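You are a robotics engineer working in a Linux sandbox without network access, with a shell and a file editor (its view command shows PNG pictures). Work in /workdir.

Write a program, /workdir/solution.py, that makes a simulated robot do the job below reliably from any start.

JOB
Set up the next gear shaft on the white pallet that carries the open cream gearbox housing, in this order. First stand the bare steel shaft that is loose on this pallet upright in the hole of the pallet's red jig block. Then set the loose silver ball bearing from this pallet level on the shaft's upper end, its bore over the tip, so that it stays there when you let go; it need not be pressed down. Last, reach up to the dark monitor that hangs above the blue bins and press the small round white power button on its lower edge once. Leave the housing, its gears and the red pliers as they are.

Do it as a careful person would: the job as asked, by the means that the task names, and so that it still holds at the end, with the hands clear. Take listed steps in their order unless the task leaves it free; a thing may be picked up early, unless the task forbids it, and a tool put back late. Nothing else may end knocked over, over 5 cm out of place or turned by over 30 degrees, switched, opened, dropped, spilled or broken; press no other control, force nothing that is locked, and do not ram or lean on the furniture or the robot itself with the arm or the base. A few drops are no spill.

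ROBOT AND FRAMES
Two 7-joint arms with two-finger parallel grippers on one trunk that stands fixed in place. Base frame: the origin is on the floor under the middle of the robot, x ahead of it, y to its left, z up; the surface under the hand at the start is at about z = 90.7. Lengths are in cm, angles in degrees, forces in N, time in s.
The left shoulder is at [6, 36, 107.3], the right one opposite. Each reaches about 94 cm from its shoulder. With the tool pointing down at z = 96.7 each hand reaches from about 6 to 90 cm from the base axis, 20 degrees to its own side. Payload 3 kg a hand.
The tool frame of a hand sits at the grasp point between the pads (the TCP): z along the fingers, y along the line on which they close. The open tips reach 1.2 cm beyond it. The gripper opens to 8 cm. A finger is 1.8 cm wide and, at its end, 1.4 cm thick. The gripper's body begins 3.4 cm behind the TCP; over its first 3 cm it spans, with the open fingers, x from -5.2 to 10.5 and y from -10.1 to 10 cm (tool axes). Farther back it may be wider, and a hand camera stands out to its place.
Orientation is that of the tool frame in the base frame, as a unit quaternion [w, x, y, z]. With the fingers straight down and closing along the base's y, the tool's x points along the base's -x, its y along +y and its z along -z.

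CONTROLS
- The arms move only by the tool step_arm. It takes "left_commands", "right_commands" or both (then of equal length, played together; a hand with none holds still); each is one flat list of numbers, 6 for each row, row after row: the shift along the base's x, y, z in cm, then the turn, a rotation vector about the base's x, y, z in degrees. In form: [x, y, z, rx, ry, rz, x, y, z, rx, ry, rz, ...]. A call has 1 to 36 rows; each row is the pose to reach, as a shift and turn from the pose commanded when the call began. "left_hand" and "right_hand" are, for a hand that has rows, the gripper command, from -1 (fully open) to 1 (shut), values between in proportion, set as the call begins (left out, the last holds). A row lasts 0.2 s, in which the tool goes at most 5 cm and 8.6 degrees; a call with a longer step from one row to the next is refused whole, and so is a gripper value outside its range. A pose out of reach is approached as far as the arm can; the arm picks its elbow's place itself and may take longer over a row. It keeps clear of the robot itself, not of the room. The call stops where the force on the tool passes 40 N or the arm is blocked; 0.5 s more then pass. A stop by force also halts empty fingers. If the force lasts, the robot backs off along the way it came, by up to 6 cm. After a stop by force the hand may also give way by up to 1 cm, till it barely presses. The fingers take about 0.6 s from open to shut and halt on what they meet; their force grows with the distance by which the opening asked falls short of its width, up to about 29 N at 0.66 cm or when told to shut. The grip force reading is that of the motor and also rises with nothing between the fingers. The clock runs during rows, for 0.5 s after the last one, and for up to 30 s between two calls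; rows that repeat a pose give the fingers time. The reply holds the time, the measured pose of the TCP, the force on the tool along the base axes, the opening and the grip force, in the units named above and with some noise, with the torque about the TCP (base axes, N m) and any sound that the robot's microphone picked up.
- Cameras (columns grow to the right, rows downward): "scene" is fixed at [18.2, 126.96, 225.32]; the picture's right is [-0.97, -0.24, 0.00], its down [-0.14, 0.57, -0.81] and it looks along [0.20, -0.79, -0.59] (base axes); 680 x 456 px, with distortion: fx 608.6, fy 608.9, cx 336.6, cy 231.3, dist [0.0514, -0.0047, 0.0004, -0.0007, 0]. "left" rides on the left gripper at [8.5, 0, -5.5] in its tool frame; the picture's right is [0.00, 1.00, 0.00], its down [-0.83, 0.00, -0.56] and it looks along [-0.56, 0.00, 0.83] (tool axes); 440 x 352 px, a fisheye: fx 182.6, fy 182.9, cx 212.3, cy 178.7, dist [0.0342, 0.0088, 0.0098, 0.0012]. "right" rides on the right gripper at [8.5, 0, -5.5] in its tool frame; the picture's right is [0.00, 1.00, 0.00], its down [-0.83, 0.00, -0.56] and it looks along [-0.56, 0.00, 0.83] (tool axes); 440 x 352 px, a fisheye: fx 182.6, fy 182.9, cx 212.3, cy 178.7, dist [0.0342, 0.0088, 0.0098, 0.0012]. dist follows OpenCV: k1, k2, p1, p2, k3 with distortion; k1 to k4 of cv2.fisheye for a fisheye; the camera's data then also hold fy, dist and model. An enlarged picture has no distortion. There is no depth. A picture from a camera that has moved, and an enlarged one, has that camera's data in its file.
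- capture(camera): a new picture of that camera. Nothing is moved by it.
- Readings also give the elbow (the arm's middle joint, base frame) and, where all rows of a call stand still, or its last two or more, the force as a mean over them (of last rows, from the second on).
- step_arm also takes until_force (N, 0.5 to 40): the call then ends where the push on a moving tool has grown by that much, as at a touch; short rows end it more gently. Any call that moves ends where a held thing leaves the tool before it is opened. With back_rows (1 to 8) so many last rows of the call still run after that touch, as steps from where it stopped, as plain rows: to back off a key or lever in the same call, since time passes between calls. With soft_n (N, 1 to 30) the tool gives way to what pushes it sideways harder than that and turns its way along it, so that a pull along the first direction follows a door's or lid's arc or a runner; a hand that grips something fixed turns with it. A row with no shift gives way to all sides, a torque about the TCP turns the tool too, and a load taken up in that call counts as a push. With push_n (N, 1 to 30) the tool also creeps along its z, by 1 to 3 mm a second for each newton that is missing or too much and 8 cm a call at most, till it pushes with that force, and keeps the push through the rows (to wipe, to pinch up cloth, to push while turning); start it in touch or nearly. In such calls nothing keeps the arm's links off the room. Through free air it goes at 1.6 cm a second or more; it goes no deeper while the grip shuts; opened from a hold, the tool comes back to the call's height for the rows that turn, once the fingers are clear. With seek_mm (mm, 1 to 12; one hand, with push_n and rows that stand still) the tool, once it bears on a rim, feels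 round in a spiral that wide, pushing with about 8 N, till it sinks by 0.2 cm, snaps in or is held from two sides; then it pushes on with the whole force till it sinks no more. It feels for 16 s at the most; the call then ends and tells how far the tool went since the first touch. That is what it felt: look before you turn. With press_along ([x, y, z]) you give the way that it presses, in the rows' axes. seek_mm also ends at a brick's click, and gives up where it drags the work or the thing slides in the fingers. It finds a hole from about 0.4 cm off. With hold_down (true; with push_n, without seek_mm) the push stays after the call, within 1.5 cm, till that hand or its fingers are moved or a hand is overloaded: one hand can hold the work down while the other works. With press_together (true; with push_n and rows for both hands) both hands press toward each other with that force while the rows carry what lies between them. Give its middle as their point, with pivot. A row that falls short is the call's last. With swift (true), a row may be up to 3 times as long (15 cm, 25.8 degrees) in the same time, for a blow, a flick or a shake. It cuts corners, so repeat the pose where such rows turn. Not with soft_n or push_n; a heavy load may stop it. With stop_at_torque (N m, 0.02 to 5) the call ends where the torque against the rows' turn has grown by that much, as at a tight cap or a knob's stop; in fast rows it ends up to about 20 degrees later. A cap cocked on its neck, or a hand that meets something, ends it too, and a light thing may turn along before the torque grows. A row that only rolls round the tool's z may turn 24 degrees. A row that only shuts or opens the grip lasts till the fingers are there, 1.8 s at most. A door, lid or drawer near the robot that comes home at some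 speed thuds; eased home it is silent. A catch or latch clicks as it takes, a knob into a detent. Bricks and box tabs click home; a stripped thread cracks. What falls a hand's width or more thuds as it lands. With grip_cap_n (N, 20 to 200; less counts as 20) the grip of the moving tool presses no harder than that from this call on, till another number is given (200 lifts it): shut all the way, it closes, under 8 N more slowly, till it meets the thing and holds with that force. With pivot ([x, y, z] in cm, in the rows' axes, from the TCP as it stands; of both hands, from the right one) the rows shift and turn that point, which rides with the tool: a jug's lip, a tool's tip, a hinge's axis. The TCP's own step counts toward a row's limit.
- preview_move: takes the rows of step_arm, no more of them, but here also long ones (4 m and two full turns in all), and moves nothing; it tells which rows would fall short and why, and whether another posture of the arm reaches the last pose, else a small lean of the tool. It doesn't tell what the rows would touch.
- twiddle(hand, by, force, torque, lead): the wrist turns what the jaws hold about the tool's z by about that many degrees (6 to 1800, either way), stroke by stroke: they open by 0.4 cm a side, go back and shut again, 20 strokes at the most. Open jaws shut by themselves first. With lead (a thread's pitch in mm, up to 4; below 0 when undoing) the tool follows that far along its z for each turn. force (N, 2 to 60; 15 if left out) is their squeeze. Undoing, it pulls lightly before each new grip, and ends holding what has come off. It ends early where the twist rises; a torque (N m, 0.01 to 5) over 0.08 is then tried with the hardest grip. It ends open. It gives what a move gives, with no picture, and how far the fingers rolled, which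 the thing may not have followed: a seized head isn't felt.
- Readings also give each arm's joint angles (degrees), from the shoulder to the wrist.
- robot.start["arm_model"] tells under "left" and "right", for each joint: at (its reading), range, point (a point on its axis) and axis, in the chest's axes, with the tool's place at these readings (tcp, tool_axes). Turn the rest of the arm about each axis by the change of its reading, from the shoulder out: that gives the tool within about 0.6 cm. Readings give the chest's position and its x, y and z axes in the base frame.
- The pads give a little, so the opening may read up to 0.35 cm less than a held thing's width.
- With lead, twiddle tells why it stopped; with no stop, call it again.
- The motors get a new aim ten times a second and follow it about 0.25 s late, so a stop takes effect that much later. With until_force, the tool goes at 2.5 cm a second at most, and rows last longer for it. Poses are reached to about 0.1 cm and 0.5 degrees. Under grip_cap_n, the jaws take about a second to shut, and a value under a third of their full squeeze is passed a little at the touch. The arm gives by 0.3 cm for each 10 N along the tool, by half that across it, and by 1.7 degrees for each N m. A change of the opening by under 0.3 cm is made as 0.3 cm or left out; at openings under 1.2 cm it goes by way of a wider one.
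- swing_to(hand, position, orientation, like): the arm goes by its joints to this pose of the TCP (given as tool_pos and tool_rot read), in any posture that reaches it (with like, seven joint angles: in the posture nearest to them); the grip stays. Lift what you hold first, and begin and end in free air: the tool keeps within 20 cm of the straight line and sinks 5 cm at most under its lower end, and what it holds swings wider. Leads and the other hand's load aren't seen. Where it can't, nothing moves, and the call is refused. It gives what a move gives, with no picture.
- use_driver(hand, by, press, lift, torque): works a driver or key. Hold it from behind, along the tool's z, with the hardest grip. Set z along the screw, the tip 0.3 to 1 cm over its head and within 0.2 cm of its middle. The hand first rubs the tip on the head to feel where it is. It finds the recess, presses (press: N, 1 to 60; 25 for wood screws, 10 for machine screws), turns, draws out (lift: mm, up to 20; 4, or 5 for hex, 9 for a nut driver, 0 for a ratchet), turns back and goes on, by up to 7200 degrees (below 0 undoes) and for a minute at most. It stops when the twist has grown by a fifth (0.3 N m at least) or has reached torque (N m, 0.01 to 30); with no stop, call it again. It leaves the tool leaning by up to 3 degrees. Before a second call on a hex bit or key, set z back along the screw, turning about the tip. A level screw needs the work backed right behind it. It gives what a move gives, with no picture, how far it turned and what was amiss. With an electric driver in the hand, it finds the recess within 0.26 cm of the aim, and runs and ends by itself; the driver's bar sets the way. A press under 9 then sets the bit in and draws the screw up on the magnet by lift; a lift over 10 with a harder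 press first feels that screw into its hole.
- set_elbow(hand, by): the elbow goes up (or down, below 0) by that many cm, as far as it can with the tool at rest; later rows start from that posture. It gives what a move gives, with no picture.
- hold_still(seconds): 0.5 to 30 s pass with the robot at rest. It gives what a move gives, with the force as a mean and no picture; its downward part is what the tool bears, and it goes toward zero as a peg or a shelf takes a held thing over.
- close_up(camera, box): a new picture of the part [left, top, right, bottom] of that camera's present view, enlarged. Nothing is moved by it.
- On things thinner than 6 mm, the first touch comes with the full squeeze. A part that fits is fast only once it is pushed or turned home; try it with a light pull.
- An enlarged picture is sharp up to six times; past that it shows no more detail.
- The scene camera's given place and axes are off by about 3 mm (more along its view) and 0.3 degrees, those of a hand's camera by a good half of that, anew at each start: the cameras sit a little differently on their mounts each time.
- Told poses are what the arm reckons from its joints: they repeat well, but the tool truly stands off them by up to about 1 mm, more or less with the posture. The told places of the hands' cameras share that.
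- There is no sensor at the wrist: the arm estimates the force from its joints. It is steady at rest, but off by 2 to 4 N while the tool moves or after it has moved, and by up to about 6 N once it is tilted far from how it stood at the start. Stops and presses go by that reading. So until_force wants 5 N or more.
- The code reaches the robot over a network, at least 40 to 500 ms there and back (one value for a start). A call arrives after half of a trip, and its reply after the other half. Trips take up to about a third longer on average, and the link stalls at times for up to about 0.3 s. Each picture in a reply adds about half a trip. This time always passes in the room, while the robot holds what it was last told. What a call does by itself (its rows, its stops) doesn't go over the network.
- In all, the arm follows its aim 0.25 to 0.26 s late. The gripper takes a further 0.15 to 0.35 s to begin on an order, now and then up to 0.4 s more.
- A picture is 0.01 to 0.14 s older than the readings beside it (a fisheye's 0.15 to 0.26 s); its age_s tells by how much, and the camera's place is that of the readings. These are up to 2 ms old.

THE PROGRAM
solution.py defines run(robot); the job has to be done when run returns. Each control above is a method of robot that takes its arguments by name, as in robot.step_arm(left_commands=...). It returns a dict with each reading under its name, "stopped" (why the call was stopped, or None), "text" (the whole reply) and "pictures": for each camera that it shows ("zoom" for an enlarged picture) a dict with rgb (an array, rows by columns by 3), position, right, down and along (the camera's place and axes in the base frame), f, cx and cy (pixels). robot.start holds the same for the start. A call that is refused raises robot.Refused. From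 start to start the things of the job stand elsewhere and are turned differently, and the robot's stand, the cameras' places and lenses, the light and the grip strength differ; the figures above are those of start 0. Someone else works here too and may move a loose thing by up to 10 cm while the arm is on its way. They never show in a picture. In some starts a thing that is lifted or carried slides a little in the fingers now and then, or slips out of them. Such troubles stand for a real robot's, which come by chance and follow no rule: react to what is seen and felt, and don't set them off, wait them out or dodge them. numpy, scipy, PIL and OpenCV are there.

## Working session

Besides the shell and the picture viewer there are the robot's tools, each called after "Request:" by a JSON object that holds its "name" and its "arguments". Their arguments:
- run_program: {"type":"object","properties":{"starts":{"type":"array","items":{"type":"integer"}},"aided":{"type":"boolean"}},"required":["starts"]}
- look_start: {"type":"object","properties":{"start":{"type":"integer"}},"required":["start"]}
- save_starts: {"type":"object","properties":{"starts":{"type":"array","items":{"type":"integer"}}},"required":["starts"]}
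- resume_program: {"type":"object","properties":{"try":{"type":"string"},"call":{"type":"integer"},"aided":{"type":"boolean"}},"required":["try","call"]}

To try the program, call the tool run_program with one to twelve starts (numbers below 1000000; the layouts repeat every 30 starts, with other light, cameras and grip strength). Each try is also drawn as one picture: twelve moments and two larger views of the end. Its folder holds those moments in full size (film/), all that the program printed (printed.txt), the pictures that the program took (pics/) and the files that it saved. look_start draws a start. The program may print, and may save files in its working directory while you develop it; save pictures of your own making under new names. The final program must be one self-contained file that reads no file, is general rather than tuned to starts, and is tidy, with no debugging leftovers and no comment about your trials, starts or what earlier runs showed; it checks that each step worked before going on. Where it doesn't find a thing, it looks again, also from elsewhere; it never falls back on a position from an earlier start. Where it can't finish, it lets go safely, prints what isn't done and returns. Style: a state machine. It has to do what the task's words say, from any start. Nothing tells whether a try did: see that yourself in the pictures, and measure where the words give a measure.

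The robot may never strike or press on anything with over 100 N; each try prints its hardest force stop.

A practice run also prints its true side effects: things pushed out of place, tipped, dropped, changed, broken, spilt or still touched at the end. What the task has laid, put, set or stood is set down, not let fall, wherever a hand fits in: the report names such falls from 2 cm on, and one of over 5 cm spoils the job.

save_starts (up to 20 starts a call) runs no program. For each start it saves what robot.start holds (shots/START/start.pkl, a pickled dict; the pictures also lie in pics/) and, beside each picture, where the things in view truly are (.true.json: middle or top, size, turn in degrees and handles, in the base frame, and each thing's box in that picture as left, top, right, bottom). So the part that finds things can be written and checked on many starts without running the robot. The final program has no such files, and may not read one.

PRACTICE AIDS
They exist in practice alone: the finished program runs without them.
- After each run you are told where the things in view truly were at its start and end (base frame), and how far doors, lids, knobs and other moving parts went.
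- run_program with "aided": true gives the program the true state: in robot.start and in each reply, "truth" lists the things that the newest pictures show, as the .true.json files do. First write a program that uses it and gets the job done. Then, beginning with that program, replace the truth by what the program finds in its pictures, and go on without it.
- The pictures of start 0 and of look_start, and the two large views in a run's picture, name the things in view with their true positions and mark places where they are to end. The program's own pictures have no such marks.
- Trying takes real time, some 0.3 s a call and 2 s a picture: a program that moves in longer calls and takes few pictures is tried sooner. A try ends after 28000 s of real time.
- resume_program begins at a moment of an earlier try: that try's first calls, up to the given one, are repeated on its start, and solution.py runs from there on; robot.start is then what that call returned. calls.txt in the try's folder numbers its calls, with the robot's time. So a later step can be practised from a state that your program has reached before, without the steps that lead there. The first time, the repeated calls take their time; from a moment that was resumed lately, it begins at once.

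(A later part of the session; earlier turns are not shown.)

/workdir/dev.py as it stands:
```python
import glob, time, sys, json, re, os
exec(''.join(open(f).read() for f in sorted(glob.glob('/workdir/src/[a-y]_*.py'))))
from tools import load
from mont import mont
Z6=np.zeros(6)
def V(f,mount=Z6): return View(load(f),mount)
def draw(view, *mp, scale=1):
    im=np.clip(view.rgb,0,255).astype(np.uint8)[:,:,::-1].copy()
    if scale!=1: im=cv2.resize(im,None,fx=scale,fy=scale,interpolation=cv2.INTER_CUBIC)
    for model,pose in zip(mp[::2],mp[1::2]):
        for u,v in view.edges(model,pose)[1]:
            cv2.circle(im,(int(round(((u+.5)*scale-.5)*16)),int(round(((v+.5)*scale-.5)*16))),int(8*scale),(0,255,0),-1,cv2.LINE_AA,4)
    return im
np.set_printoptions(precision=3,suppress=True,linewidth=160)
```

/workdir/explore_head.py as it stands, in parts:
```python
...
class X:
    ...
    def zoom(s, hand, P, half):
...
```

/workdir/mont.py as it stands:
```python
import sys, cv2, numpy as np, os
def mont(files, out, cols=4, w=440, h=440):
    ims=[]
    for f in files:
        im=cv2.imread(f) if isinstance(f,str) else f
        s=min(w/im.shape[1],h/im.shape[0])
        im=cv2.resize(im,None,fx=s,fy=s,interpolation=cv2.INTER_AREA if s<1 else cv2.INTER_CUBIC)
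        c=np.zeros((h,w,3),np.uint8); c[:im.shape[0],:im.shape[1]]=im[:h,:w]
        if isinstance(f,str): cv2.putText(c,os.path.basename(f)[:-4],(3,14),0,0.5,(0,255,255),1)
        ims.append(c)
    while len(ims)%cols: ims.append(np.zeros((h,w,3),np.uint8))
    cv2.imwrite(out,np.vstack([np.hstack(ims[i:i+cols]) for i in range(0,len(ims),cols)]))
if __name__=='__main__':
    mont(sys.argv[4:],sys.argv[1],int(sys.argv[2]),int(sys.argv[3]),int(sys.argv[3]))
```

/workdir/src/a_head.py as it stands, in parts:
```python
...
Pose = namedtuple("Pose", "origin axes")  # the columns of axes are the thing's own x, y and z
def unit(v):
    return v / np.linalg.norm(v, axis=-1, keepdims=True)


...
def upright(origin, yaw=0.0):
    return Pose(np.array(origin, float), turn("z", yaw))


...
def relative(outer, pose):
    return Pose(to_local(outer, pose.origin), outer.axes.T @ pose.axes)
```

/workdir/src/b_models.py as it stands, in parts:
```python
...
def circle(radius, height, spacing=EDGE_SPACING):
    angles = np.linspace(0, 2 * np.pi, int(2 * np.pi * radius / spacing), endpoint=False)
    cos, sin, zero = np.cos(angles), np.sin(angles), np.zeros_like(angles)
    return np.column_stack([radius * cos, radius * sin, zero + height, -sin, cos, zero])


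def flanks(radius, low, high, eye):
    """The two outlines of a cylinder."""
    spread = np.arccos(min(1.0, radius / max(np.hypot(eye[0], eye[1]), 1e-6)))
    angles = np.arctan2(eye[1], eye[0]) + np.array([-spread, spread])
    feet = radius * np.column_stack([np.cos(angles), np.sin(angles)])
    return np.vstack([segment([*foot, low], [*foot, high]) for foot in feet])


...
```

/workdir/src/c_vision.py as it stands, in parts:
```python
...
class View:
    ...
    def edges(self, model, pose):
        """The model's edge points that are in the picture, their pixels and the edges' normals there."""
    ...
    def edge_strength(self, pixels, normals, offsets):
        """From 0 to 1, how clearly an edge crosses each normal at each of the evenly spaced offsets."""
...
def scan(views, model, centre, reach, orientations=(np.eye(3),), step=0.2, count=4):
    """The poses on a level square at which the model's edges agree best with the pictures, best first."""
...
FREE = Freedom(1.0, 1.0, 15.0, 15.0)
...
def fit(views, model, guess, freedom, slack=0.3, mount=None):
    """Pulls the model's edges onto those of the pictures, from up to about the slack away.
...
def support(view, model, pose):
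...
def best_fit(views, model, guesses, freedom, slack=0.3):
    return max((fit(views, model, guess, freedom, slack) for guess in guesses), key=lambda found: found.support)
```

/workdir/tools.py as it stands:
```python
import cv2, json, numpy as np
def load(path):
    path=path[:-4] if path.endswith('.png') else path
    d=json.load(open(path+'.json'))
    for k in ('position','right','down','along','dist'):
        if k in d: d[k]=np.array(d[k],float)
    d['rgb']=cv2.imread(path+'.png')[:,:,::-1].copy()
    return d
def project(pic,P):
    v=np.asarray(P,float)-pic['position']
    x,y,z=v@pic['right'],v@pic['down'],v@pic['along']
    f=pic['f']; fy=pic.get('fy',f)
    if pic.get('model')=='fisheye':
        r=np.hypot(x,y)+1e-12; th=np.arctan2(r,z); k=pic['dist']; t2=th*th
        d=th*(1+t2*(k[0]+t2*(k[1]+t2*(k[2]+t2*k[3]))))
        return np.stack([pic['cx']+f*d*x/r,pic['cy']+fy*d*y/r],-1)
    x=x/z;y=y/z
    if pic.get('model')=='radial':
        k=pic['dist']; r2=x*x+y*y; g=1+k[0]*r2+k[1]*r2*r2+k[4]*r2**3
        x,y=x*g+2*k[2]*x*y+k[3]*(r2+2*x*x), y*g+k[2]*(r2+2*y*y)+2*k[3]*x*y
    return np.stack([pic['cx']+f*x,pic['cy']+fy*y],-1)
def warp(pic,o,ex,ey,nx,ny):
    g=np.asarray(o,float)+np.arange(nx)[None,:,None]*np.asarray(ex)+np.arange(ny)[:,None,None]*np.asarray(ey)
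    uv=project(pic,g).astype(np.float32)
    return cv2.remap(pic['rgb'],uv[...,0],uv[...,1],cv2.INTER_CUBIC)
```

View /workdir/view/a.png

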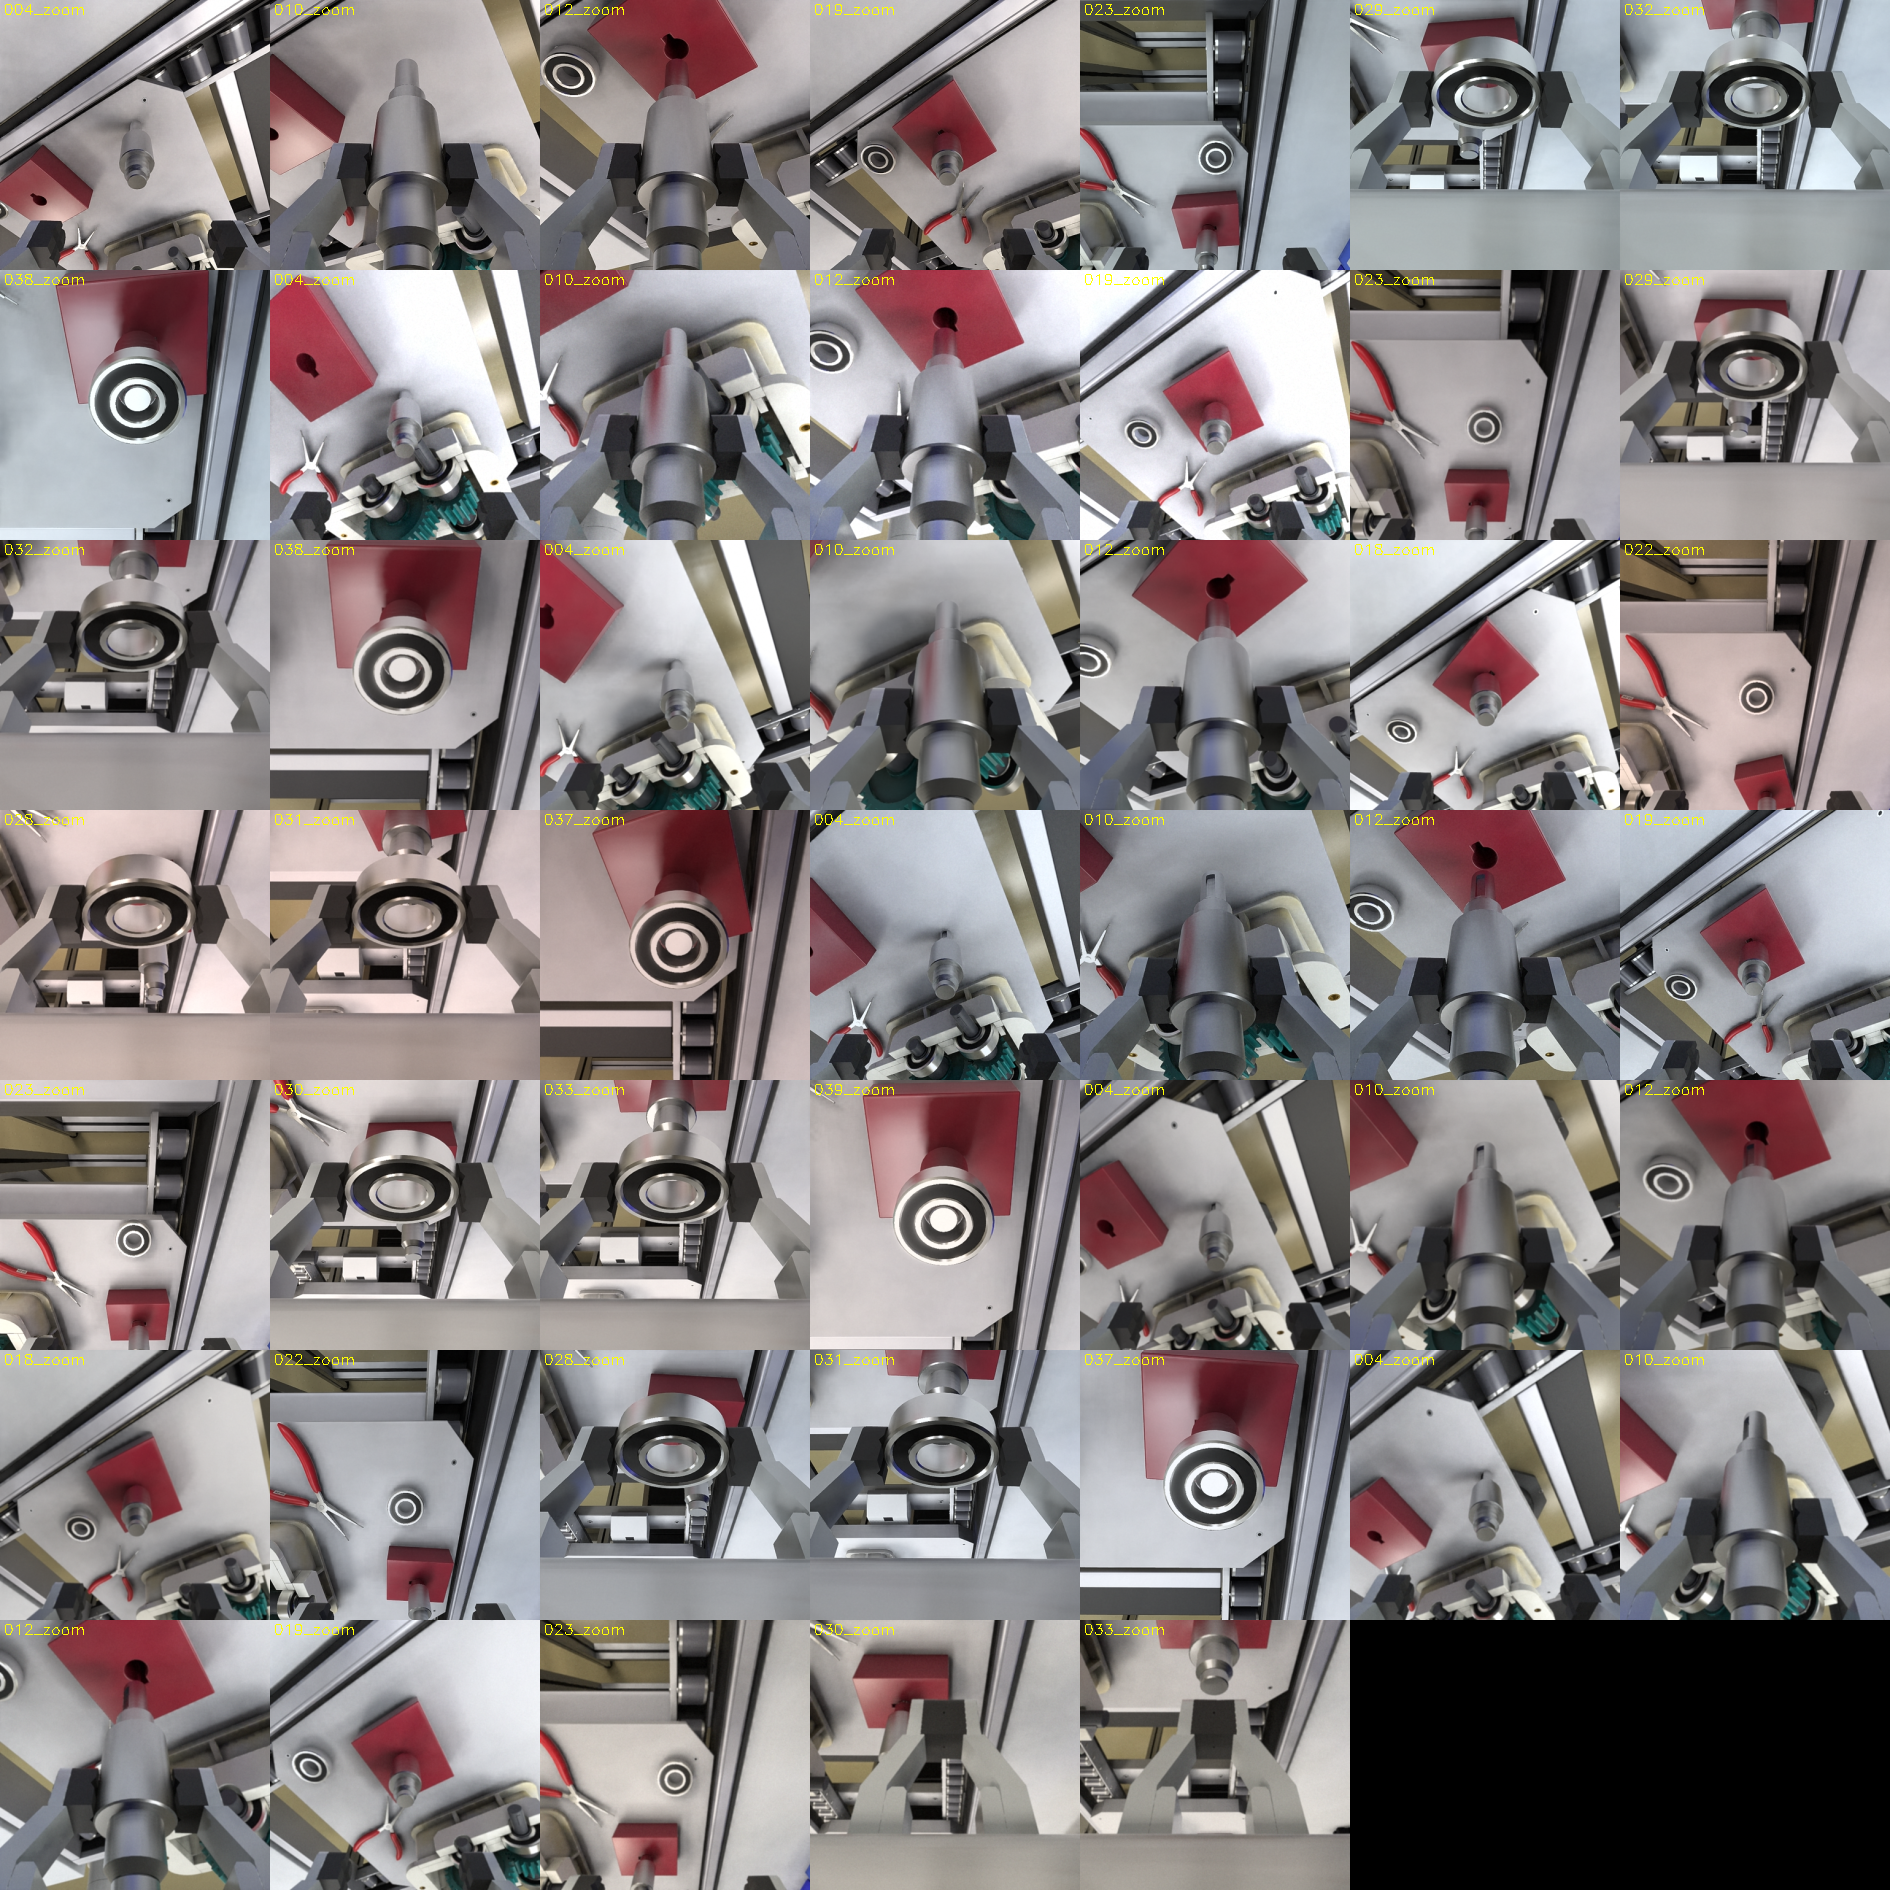

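```bash
cd /workdir && cat > t4.py <<'E'
from dev import *
import dev
def mk_shaft(p):
    rf,c0,h1,h2,rj,h3,c3,h4,c4,h5,h6,rt,L,c7=p
    prof=[(rf-c0,0),(rf,c0),(rf,h1),(rj,h2),(rj,h3),(1.445-c3,h3+1e-4),(1.445,h3+c3),(1.445,h4-c4),(1.445-c4,h4),(rj,h4+1e-4),(rj,h5),(rt,h6),(rt,L-c7),(rt-c7,L)]
    rims=np.vstack([circle(r,h) for r,h in prof]); R,H=map(np.array,zip(*prof))
    def model(eye):
        sides=[flanks(r,lo,hi,eye) for (r,lo),(r2,hi) in zip(prof,prof[1:]) if r==r2]
        return unh(np.vstack([rims,*sides]),eye,lambda r,h:(r<np.interp(h,H,R,left=0,right=0)-0.005))
    return model
def unh(edges,eye,solid):
    steps = np.geomspace(0.04, 12.0, 40)[:, None, None]
    probes = edges[:, :3] + steps * unit(eye - edges[:, :3])
    return edges[~solid(np.hypot(probes[..., 0], probes[..., 1]), probes[..., 2]).any(axis=0)]
def mk_bearing(p):
    b,c0,r1,r2,hs,r3,r4,c5=p
    prof=[(b,1.4-c0),(b+c0,1.4),(r1,1.4),(r2,hs),(r3,hs),(r4,1.4),(2.35-c5,1.4),(2.35,1.4-c5)]
    rims=np.vstack([circle(r,h,0.2) for r,h in prof+[(2.35,c5),(b,c0)]]); R,H=map(np.array,zip(*prof))
    def model(eye):
        return unh(np.vstack([rims,flanks(2.35,c5,1.4-c5,eye)]),eye,lambda r,h:(h>0.1)&(h<np.interp(r,R,H,left=0,right=0)-0.01)&(r<2.345)&(r>b+0.005))
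    return model
CAM=Pose(np.array([8.5,0,-5.5]),np.column_stack([[0,1,0],[-0.8266,0,-0.5629],[-0.5629,0,0.8266]]))
def tool(v):
    ax=v.told.axes@CAM.axes.T; return Pose(v.told.origin-ax@CAM.origin,ax)
SV=[];BV=[]
for s in (1,2,3,5,8,9,10,11,12):
    F=sorted(glob.glob(f'runs/006_start{s}/pics/*zoom.png'))
    for i in (1,2):
        v=V(F[i]); SV.append((v,upright(tool(v).origin-[0,0,7.7])))
    if len(F)==8:
        for i in (5,6):
            v=V(F[i]); BV.append((v,upright(tool(v).origin-[0,0,1.42])))
def opt(mk,p,names,VS,rounds=2):
    m=mk(p)
    poses=[best_fit([v],m,scan([v],m,g.origin,0.6,step=0.05)[:1]+[g],FREE,0.1).pose for v,g in VS]
    def score(m,poses):
        tot=0
        for (v,_),q in zip(VS,poses):
            pts,px,nr=v.edges(m,q); off=np.arange(-8,8.01,.5)
            tot+=(v.edge_strength(px,nr,off)*np.exp(-0.5*(off/0.8)**2)).sum(1).mean()
        return tot/len(VS)
    for r in range(rounds):
        for i in range(len(p)):
            c=[]
            for d in (-.08,-.05,-.03,-.015,0,.015,.03,.05,.08):
                q=list(p); q[i]+=d
                if names[i][0]=='c' and q[i]<0.02: continue
                c.append((score(mk(q),poses),d))
            p[i]+=max(c)[1]
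        m=mk(p); poses=[fit([v],m,q,FREE,0.05).pose for (v,_),q in zip(VS,poses)]
        print(dict(zip(names,np.round(p,3).tolist())),score(m,poses))
    for (v,g),q in zip(VS,poses):
        t=tool(v); print(relative(t,q).origin,relative(t,q).axes[:,2],'%.2f'%support(v,m,q))
    return m,poses
m,P=opt(mk_shaft,[.69,.07,2.85,3.08,.965,4.47,.07,8.47,.07,9.89,10.22,.69,10.8,.07],'rf c0 h1 h2 rj h3 c3 h4 c4 h5 h6 rt L c7'.split(),SV,3)
out=[draw(v,m,q,scale=2) for (v,_),q in list(zip(SV,P))[:2]]
m,P=opt(mk_bearing,[1.0,.07,1.3,1.37,1.31,1.97,2.05,.08],'b c0 r1 r2 hs r3 r4 c5'.split(),BV,3)
out+=[draw(v,m,q,scale=2) for (v,_),q in list(zip(BV,P))[:2]]
mont(out,'view/a.png',2,880,880)
E
time python3 t4.py
```

```text
{'rf': 0.69, 'c0': 0.02, 'h1': 2.82, 'h2': 3.065, 'rj': 0.965, 'h3': 4.455, 'c3': 0.07, 'h4': 8.485, 'c4': 0.07, 'h5': 9.86, 'h6': 10.22, 'rt': 0.69, 'L': 10.785, 'c7': 0.055} 1.6829290955350404
{'rf': 0.69, 'c0': 0.02, 'h1': 2.79, 'h2': 3.065, 'rj': 0.965, 'h3': 4.47, 'c3': 0.07, 'h4': 8.485, 'c4': 0.07, 'h5': 9.86, 'h6': 10.22, 'rt': 0.69, 'L': 10.77, 'c7': 0.055} 1.699133504444351
{'rf': 0.69, 'c0': 0.02, 'h1': 2.805, 'h2': 3.08, 'rj': 0.965, 'h3': 4.47, 'c3': 0.07, 'h4': 8.485, 'c4': 0.07, 'h5': 9.86, 'h6': 10.22, 'rt': 0.69, 'L': 10.77, 'c7': 0.055} 1.7011551724687903
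[-0.11   0.073  7.953] [ 0.001 -0.002 -1.   ] 0.92
[-0.094  0.068  7.955] [-0.001 -0.001 -1.   ] 0.89
[ 0.102 -0.037  7.681] [ 0.01  -0.006 -1.   ] 0.89
[ 0.098 -0.046  7.704] [ 0.007 -0.005 -1.   ] 0.85
[-0.049  0.084  7.597] [ 0.005  0.001 -1.   ] 0.85
[-0.022  0.1    7.613] [-0.001 -0.    -1.   ] 0.85
[ 0.063 -0.165  7.466] [ 0.004  0.007 -1.   ] 0.87
[ 0.055 -0.165  7.479] [ 0.002  0.007 -1.   ] 0.89
[ 0.22  -0.121  7.591] [-0.002  0.007 -1.   ] 0.87
[ 0.221 -0.122  7.601] [-0.003  0.007 -1.   ] 0.82
[-0.39  -0.071  8.052] [ 0.007  0.007 -1.   ] 0.85
[-0.372 -0.057  8.066] [ 0.002  0.005 -1.   ] 0.82
[0.195 0.092 7.703] [ 0.003 -0.007 -1.   ] 0.91
[0.195 0.088 7.717] [ 0.    -0.007 -1.   ] 0.90
[-0.102 -0.046  7.668] [ 0.004  0.004 -1.   ] 0.89
[-0.078 -0.036  7.687] [-0.001  0.003 -1.   ] 0.84
[ 0.182 -0.059  7.648] [-0.001  0.001 -1.   ] 0.83
[ 0.205 -0.054  7.652] [-0.004  0.002 -1.   ] 0.80
{'b': 0.985, 'c0': 0.07, 'r1': 1.315, 'r2': 1.355, 'hs': 1.31, 'r3': 1.97, 'r4': 2.05, 'c5': 0.08} 1.7583344323316834
{'b': 0.985, 'c0': 0.055, 'r1': 1.315, 'r2': 1.275, 'hs': 1.295, 'r3': 1.97, 'r4': 2.05, 'c5': 0.08} 1.7741643890333012
{'b': 1.0, 'c0': 0.055, 'r1': 1.315, 'r2': 1.275, 'hs': 1.295, 'r3': 1.97, 'r4': 2.05, 'c5': 0.095} 1.7931968054376255
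[0.098 0.011 1.703] [ 0.003 -0.003 -1.   ] 0.93
[0.092 0.008 1.705] [ 0.004 -0.    -1.   ] 0.93
[ 0.157 -0.156  1.524] [-0.005  0.001 -1.   ] 0.90
[ 0.154 -0.154  1.527] [-0.005 -0.    -1.   ] 0.90
[0.128 0.122 1.233] [-0.007  0.003 -1.   ] 0.92
[0.121 0.123 1.238] [-0.006  0.001 -1.   ] 0.92
[-0.058 -0.148  1.094] [-0.007 -0.003 -1.   ] 0.90
[-0.067 -0.147  1.098] [-0.006 -0.003 -1.   ] 0.92
[ 0.199 -0.153  1.213] [ 0.001 -0.003 -1.   ] 0.94
[ 0.199 -0.151  1.213] [ 0.001 -0.004 -1.   ] 0.92
real	0m25.222s
user	0m25.153s
sys	0m0.224s
```

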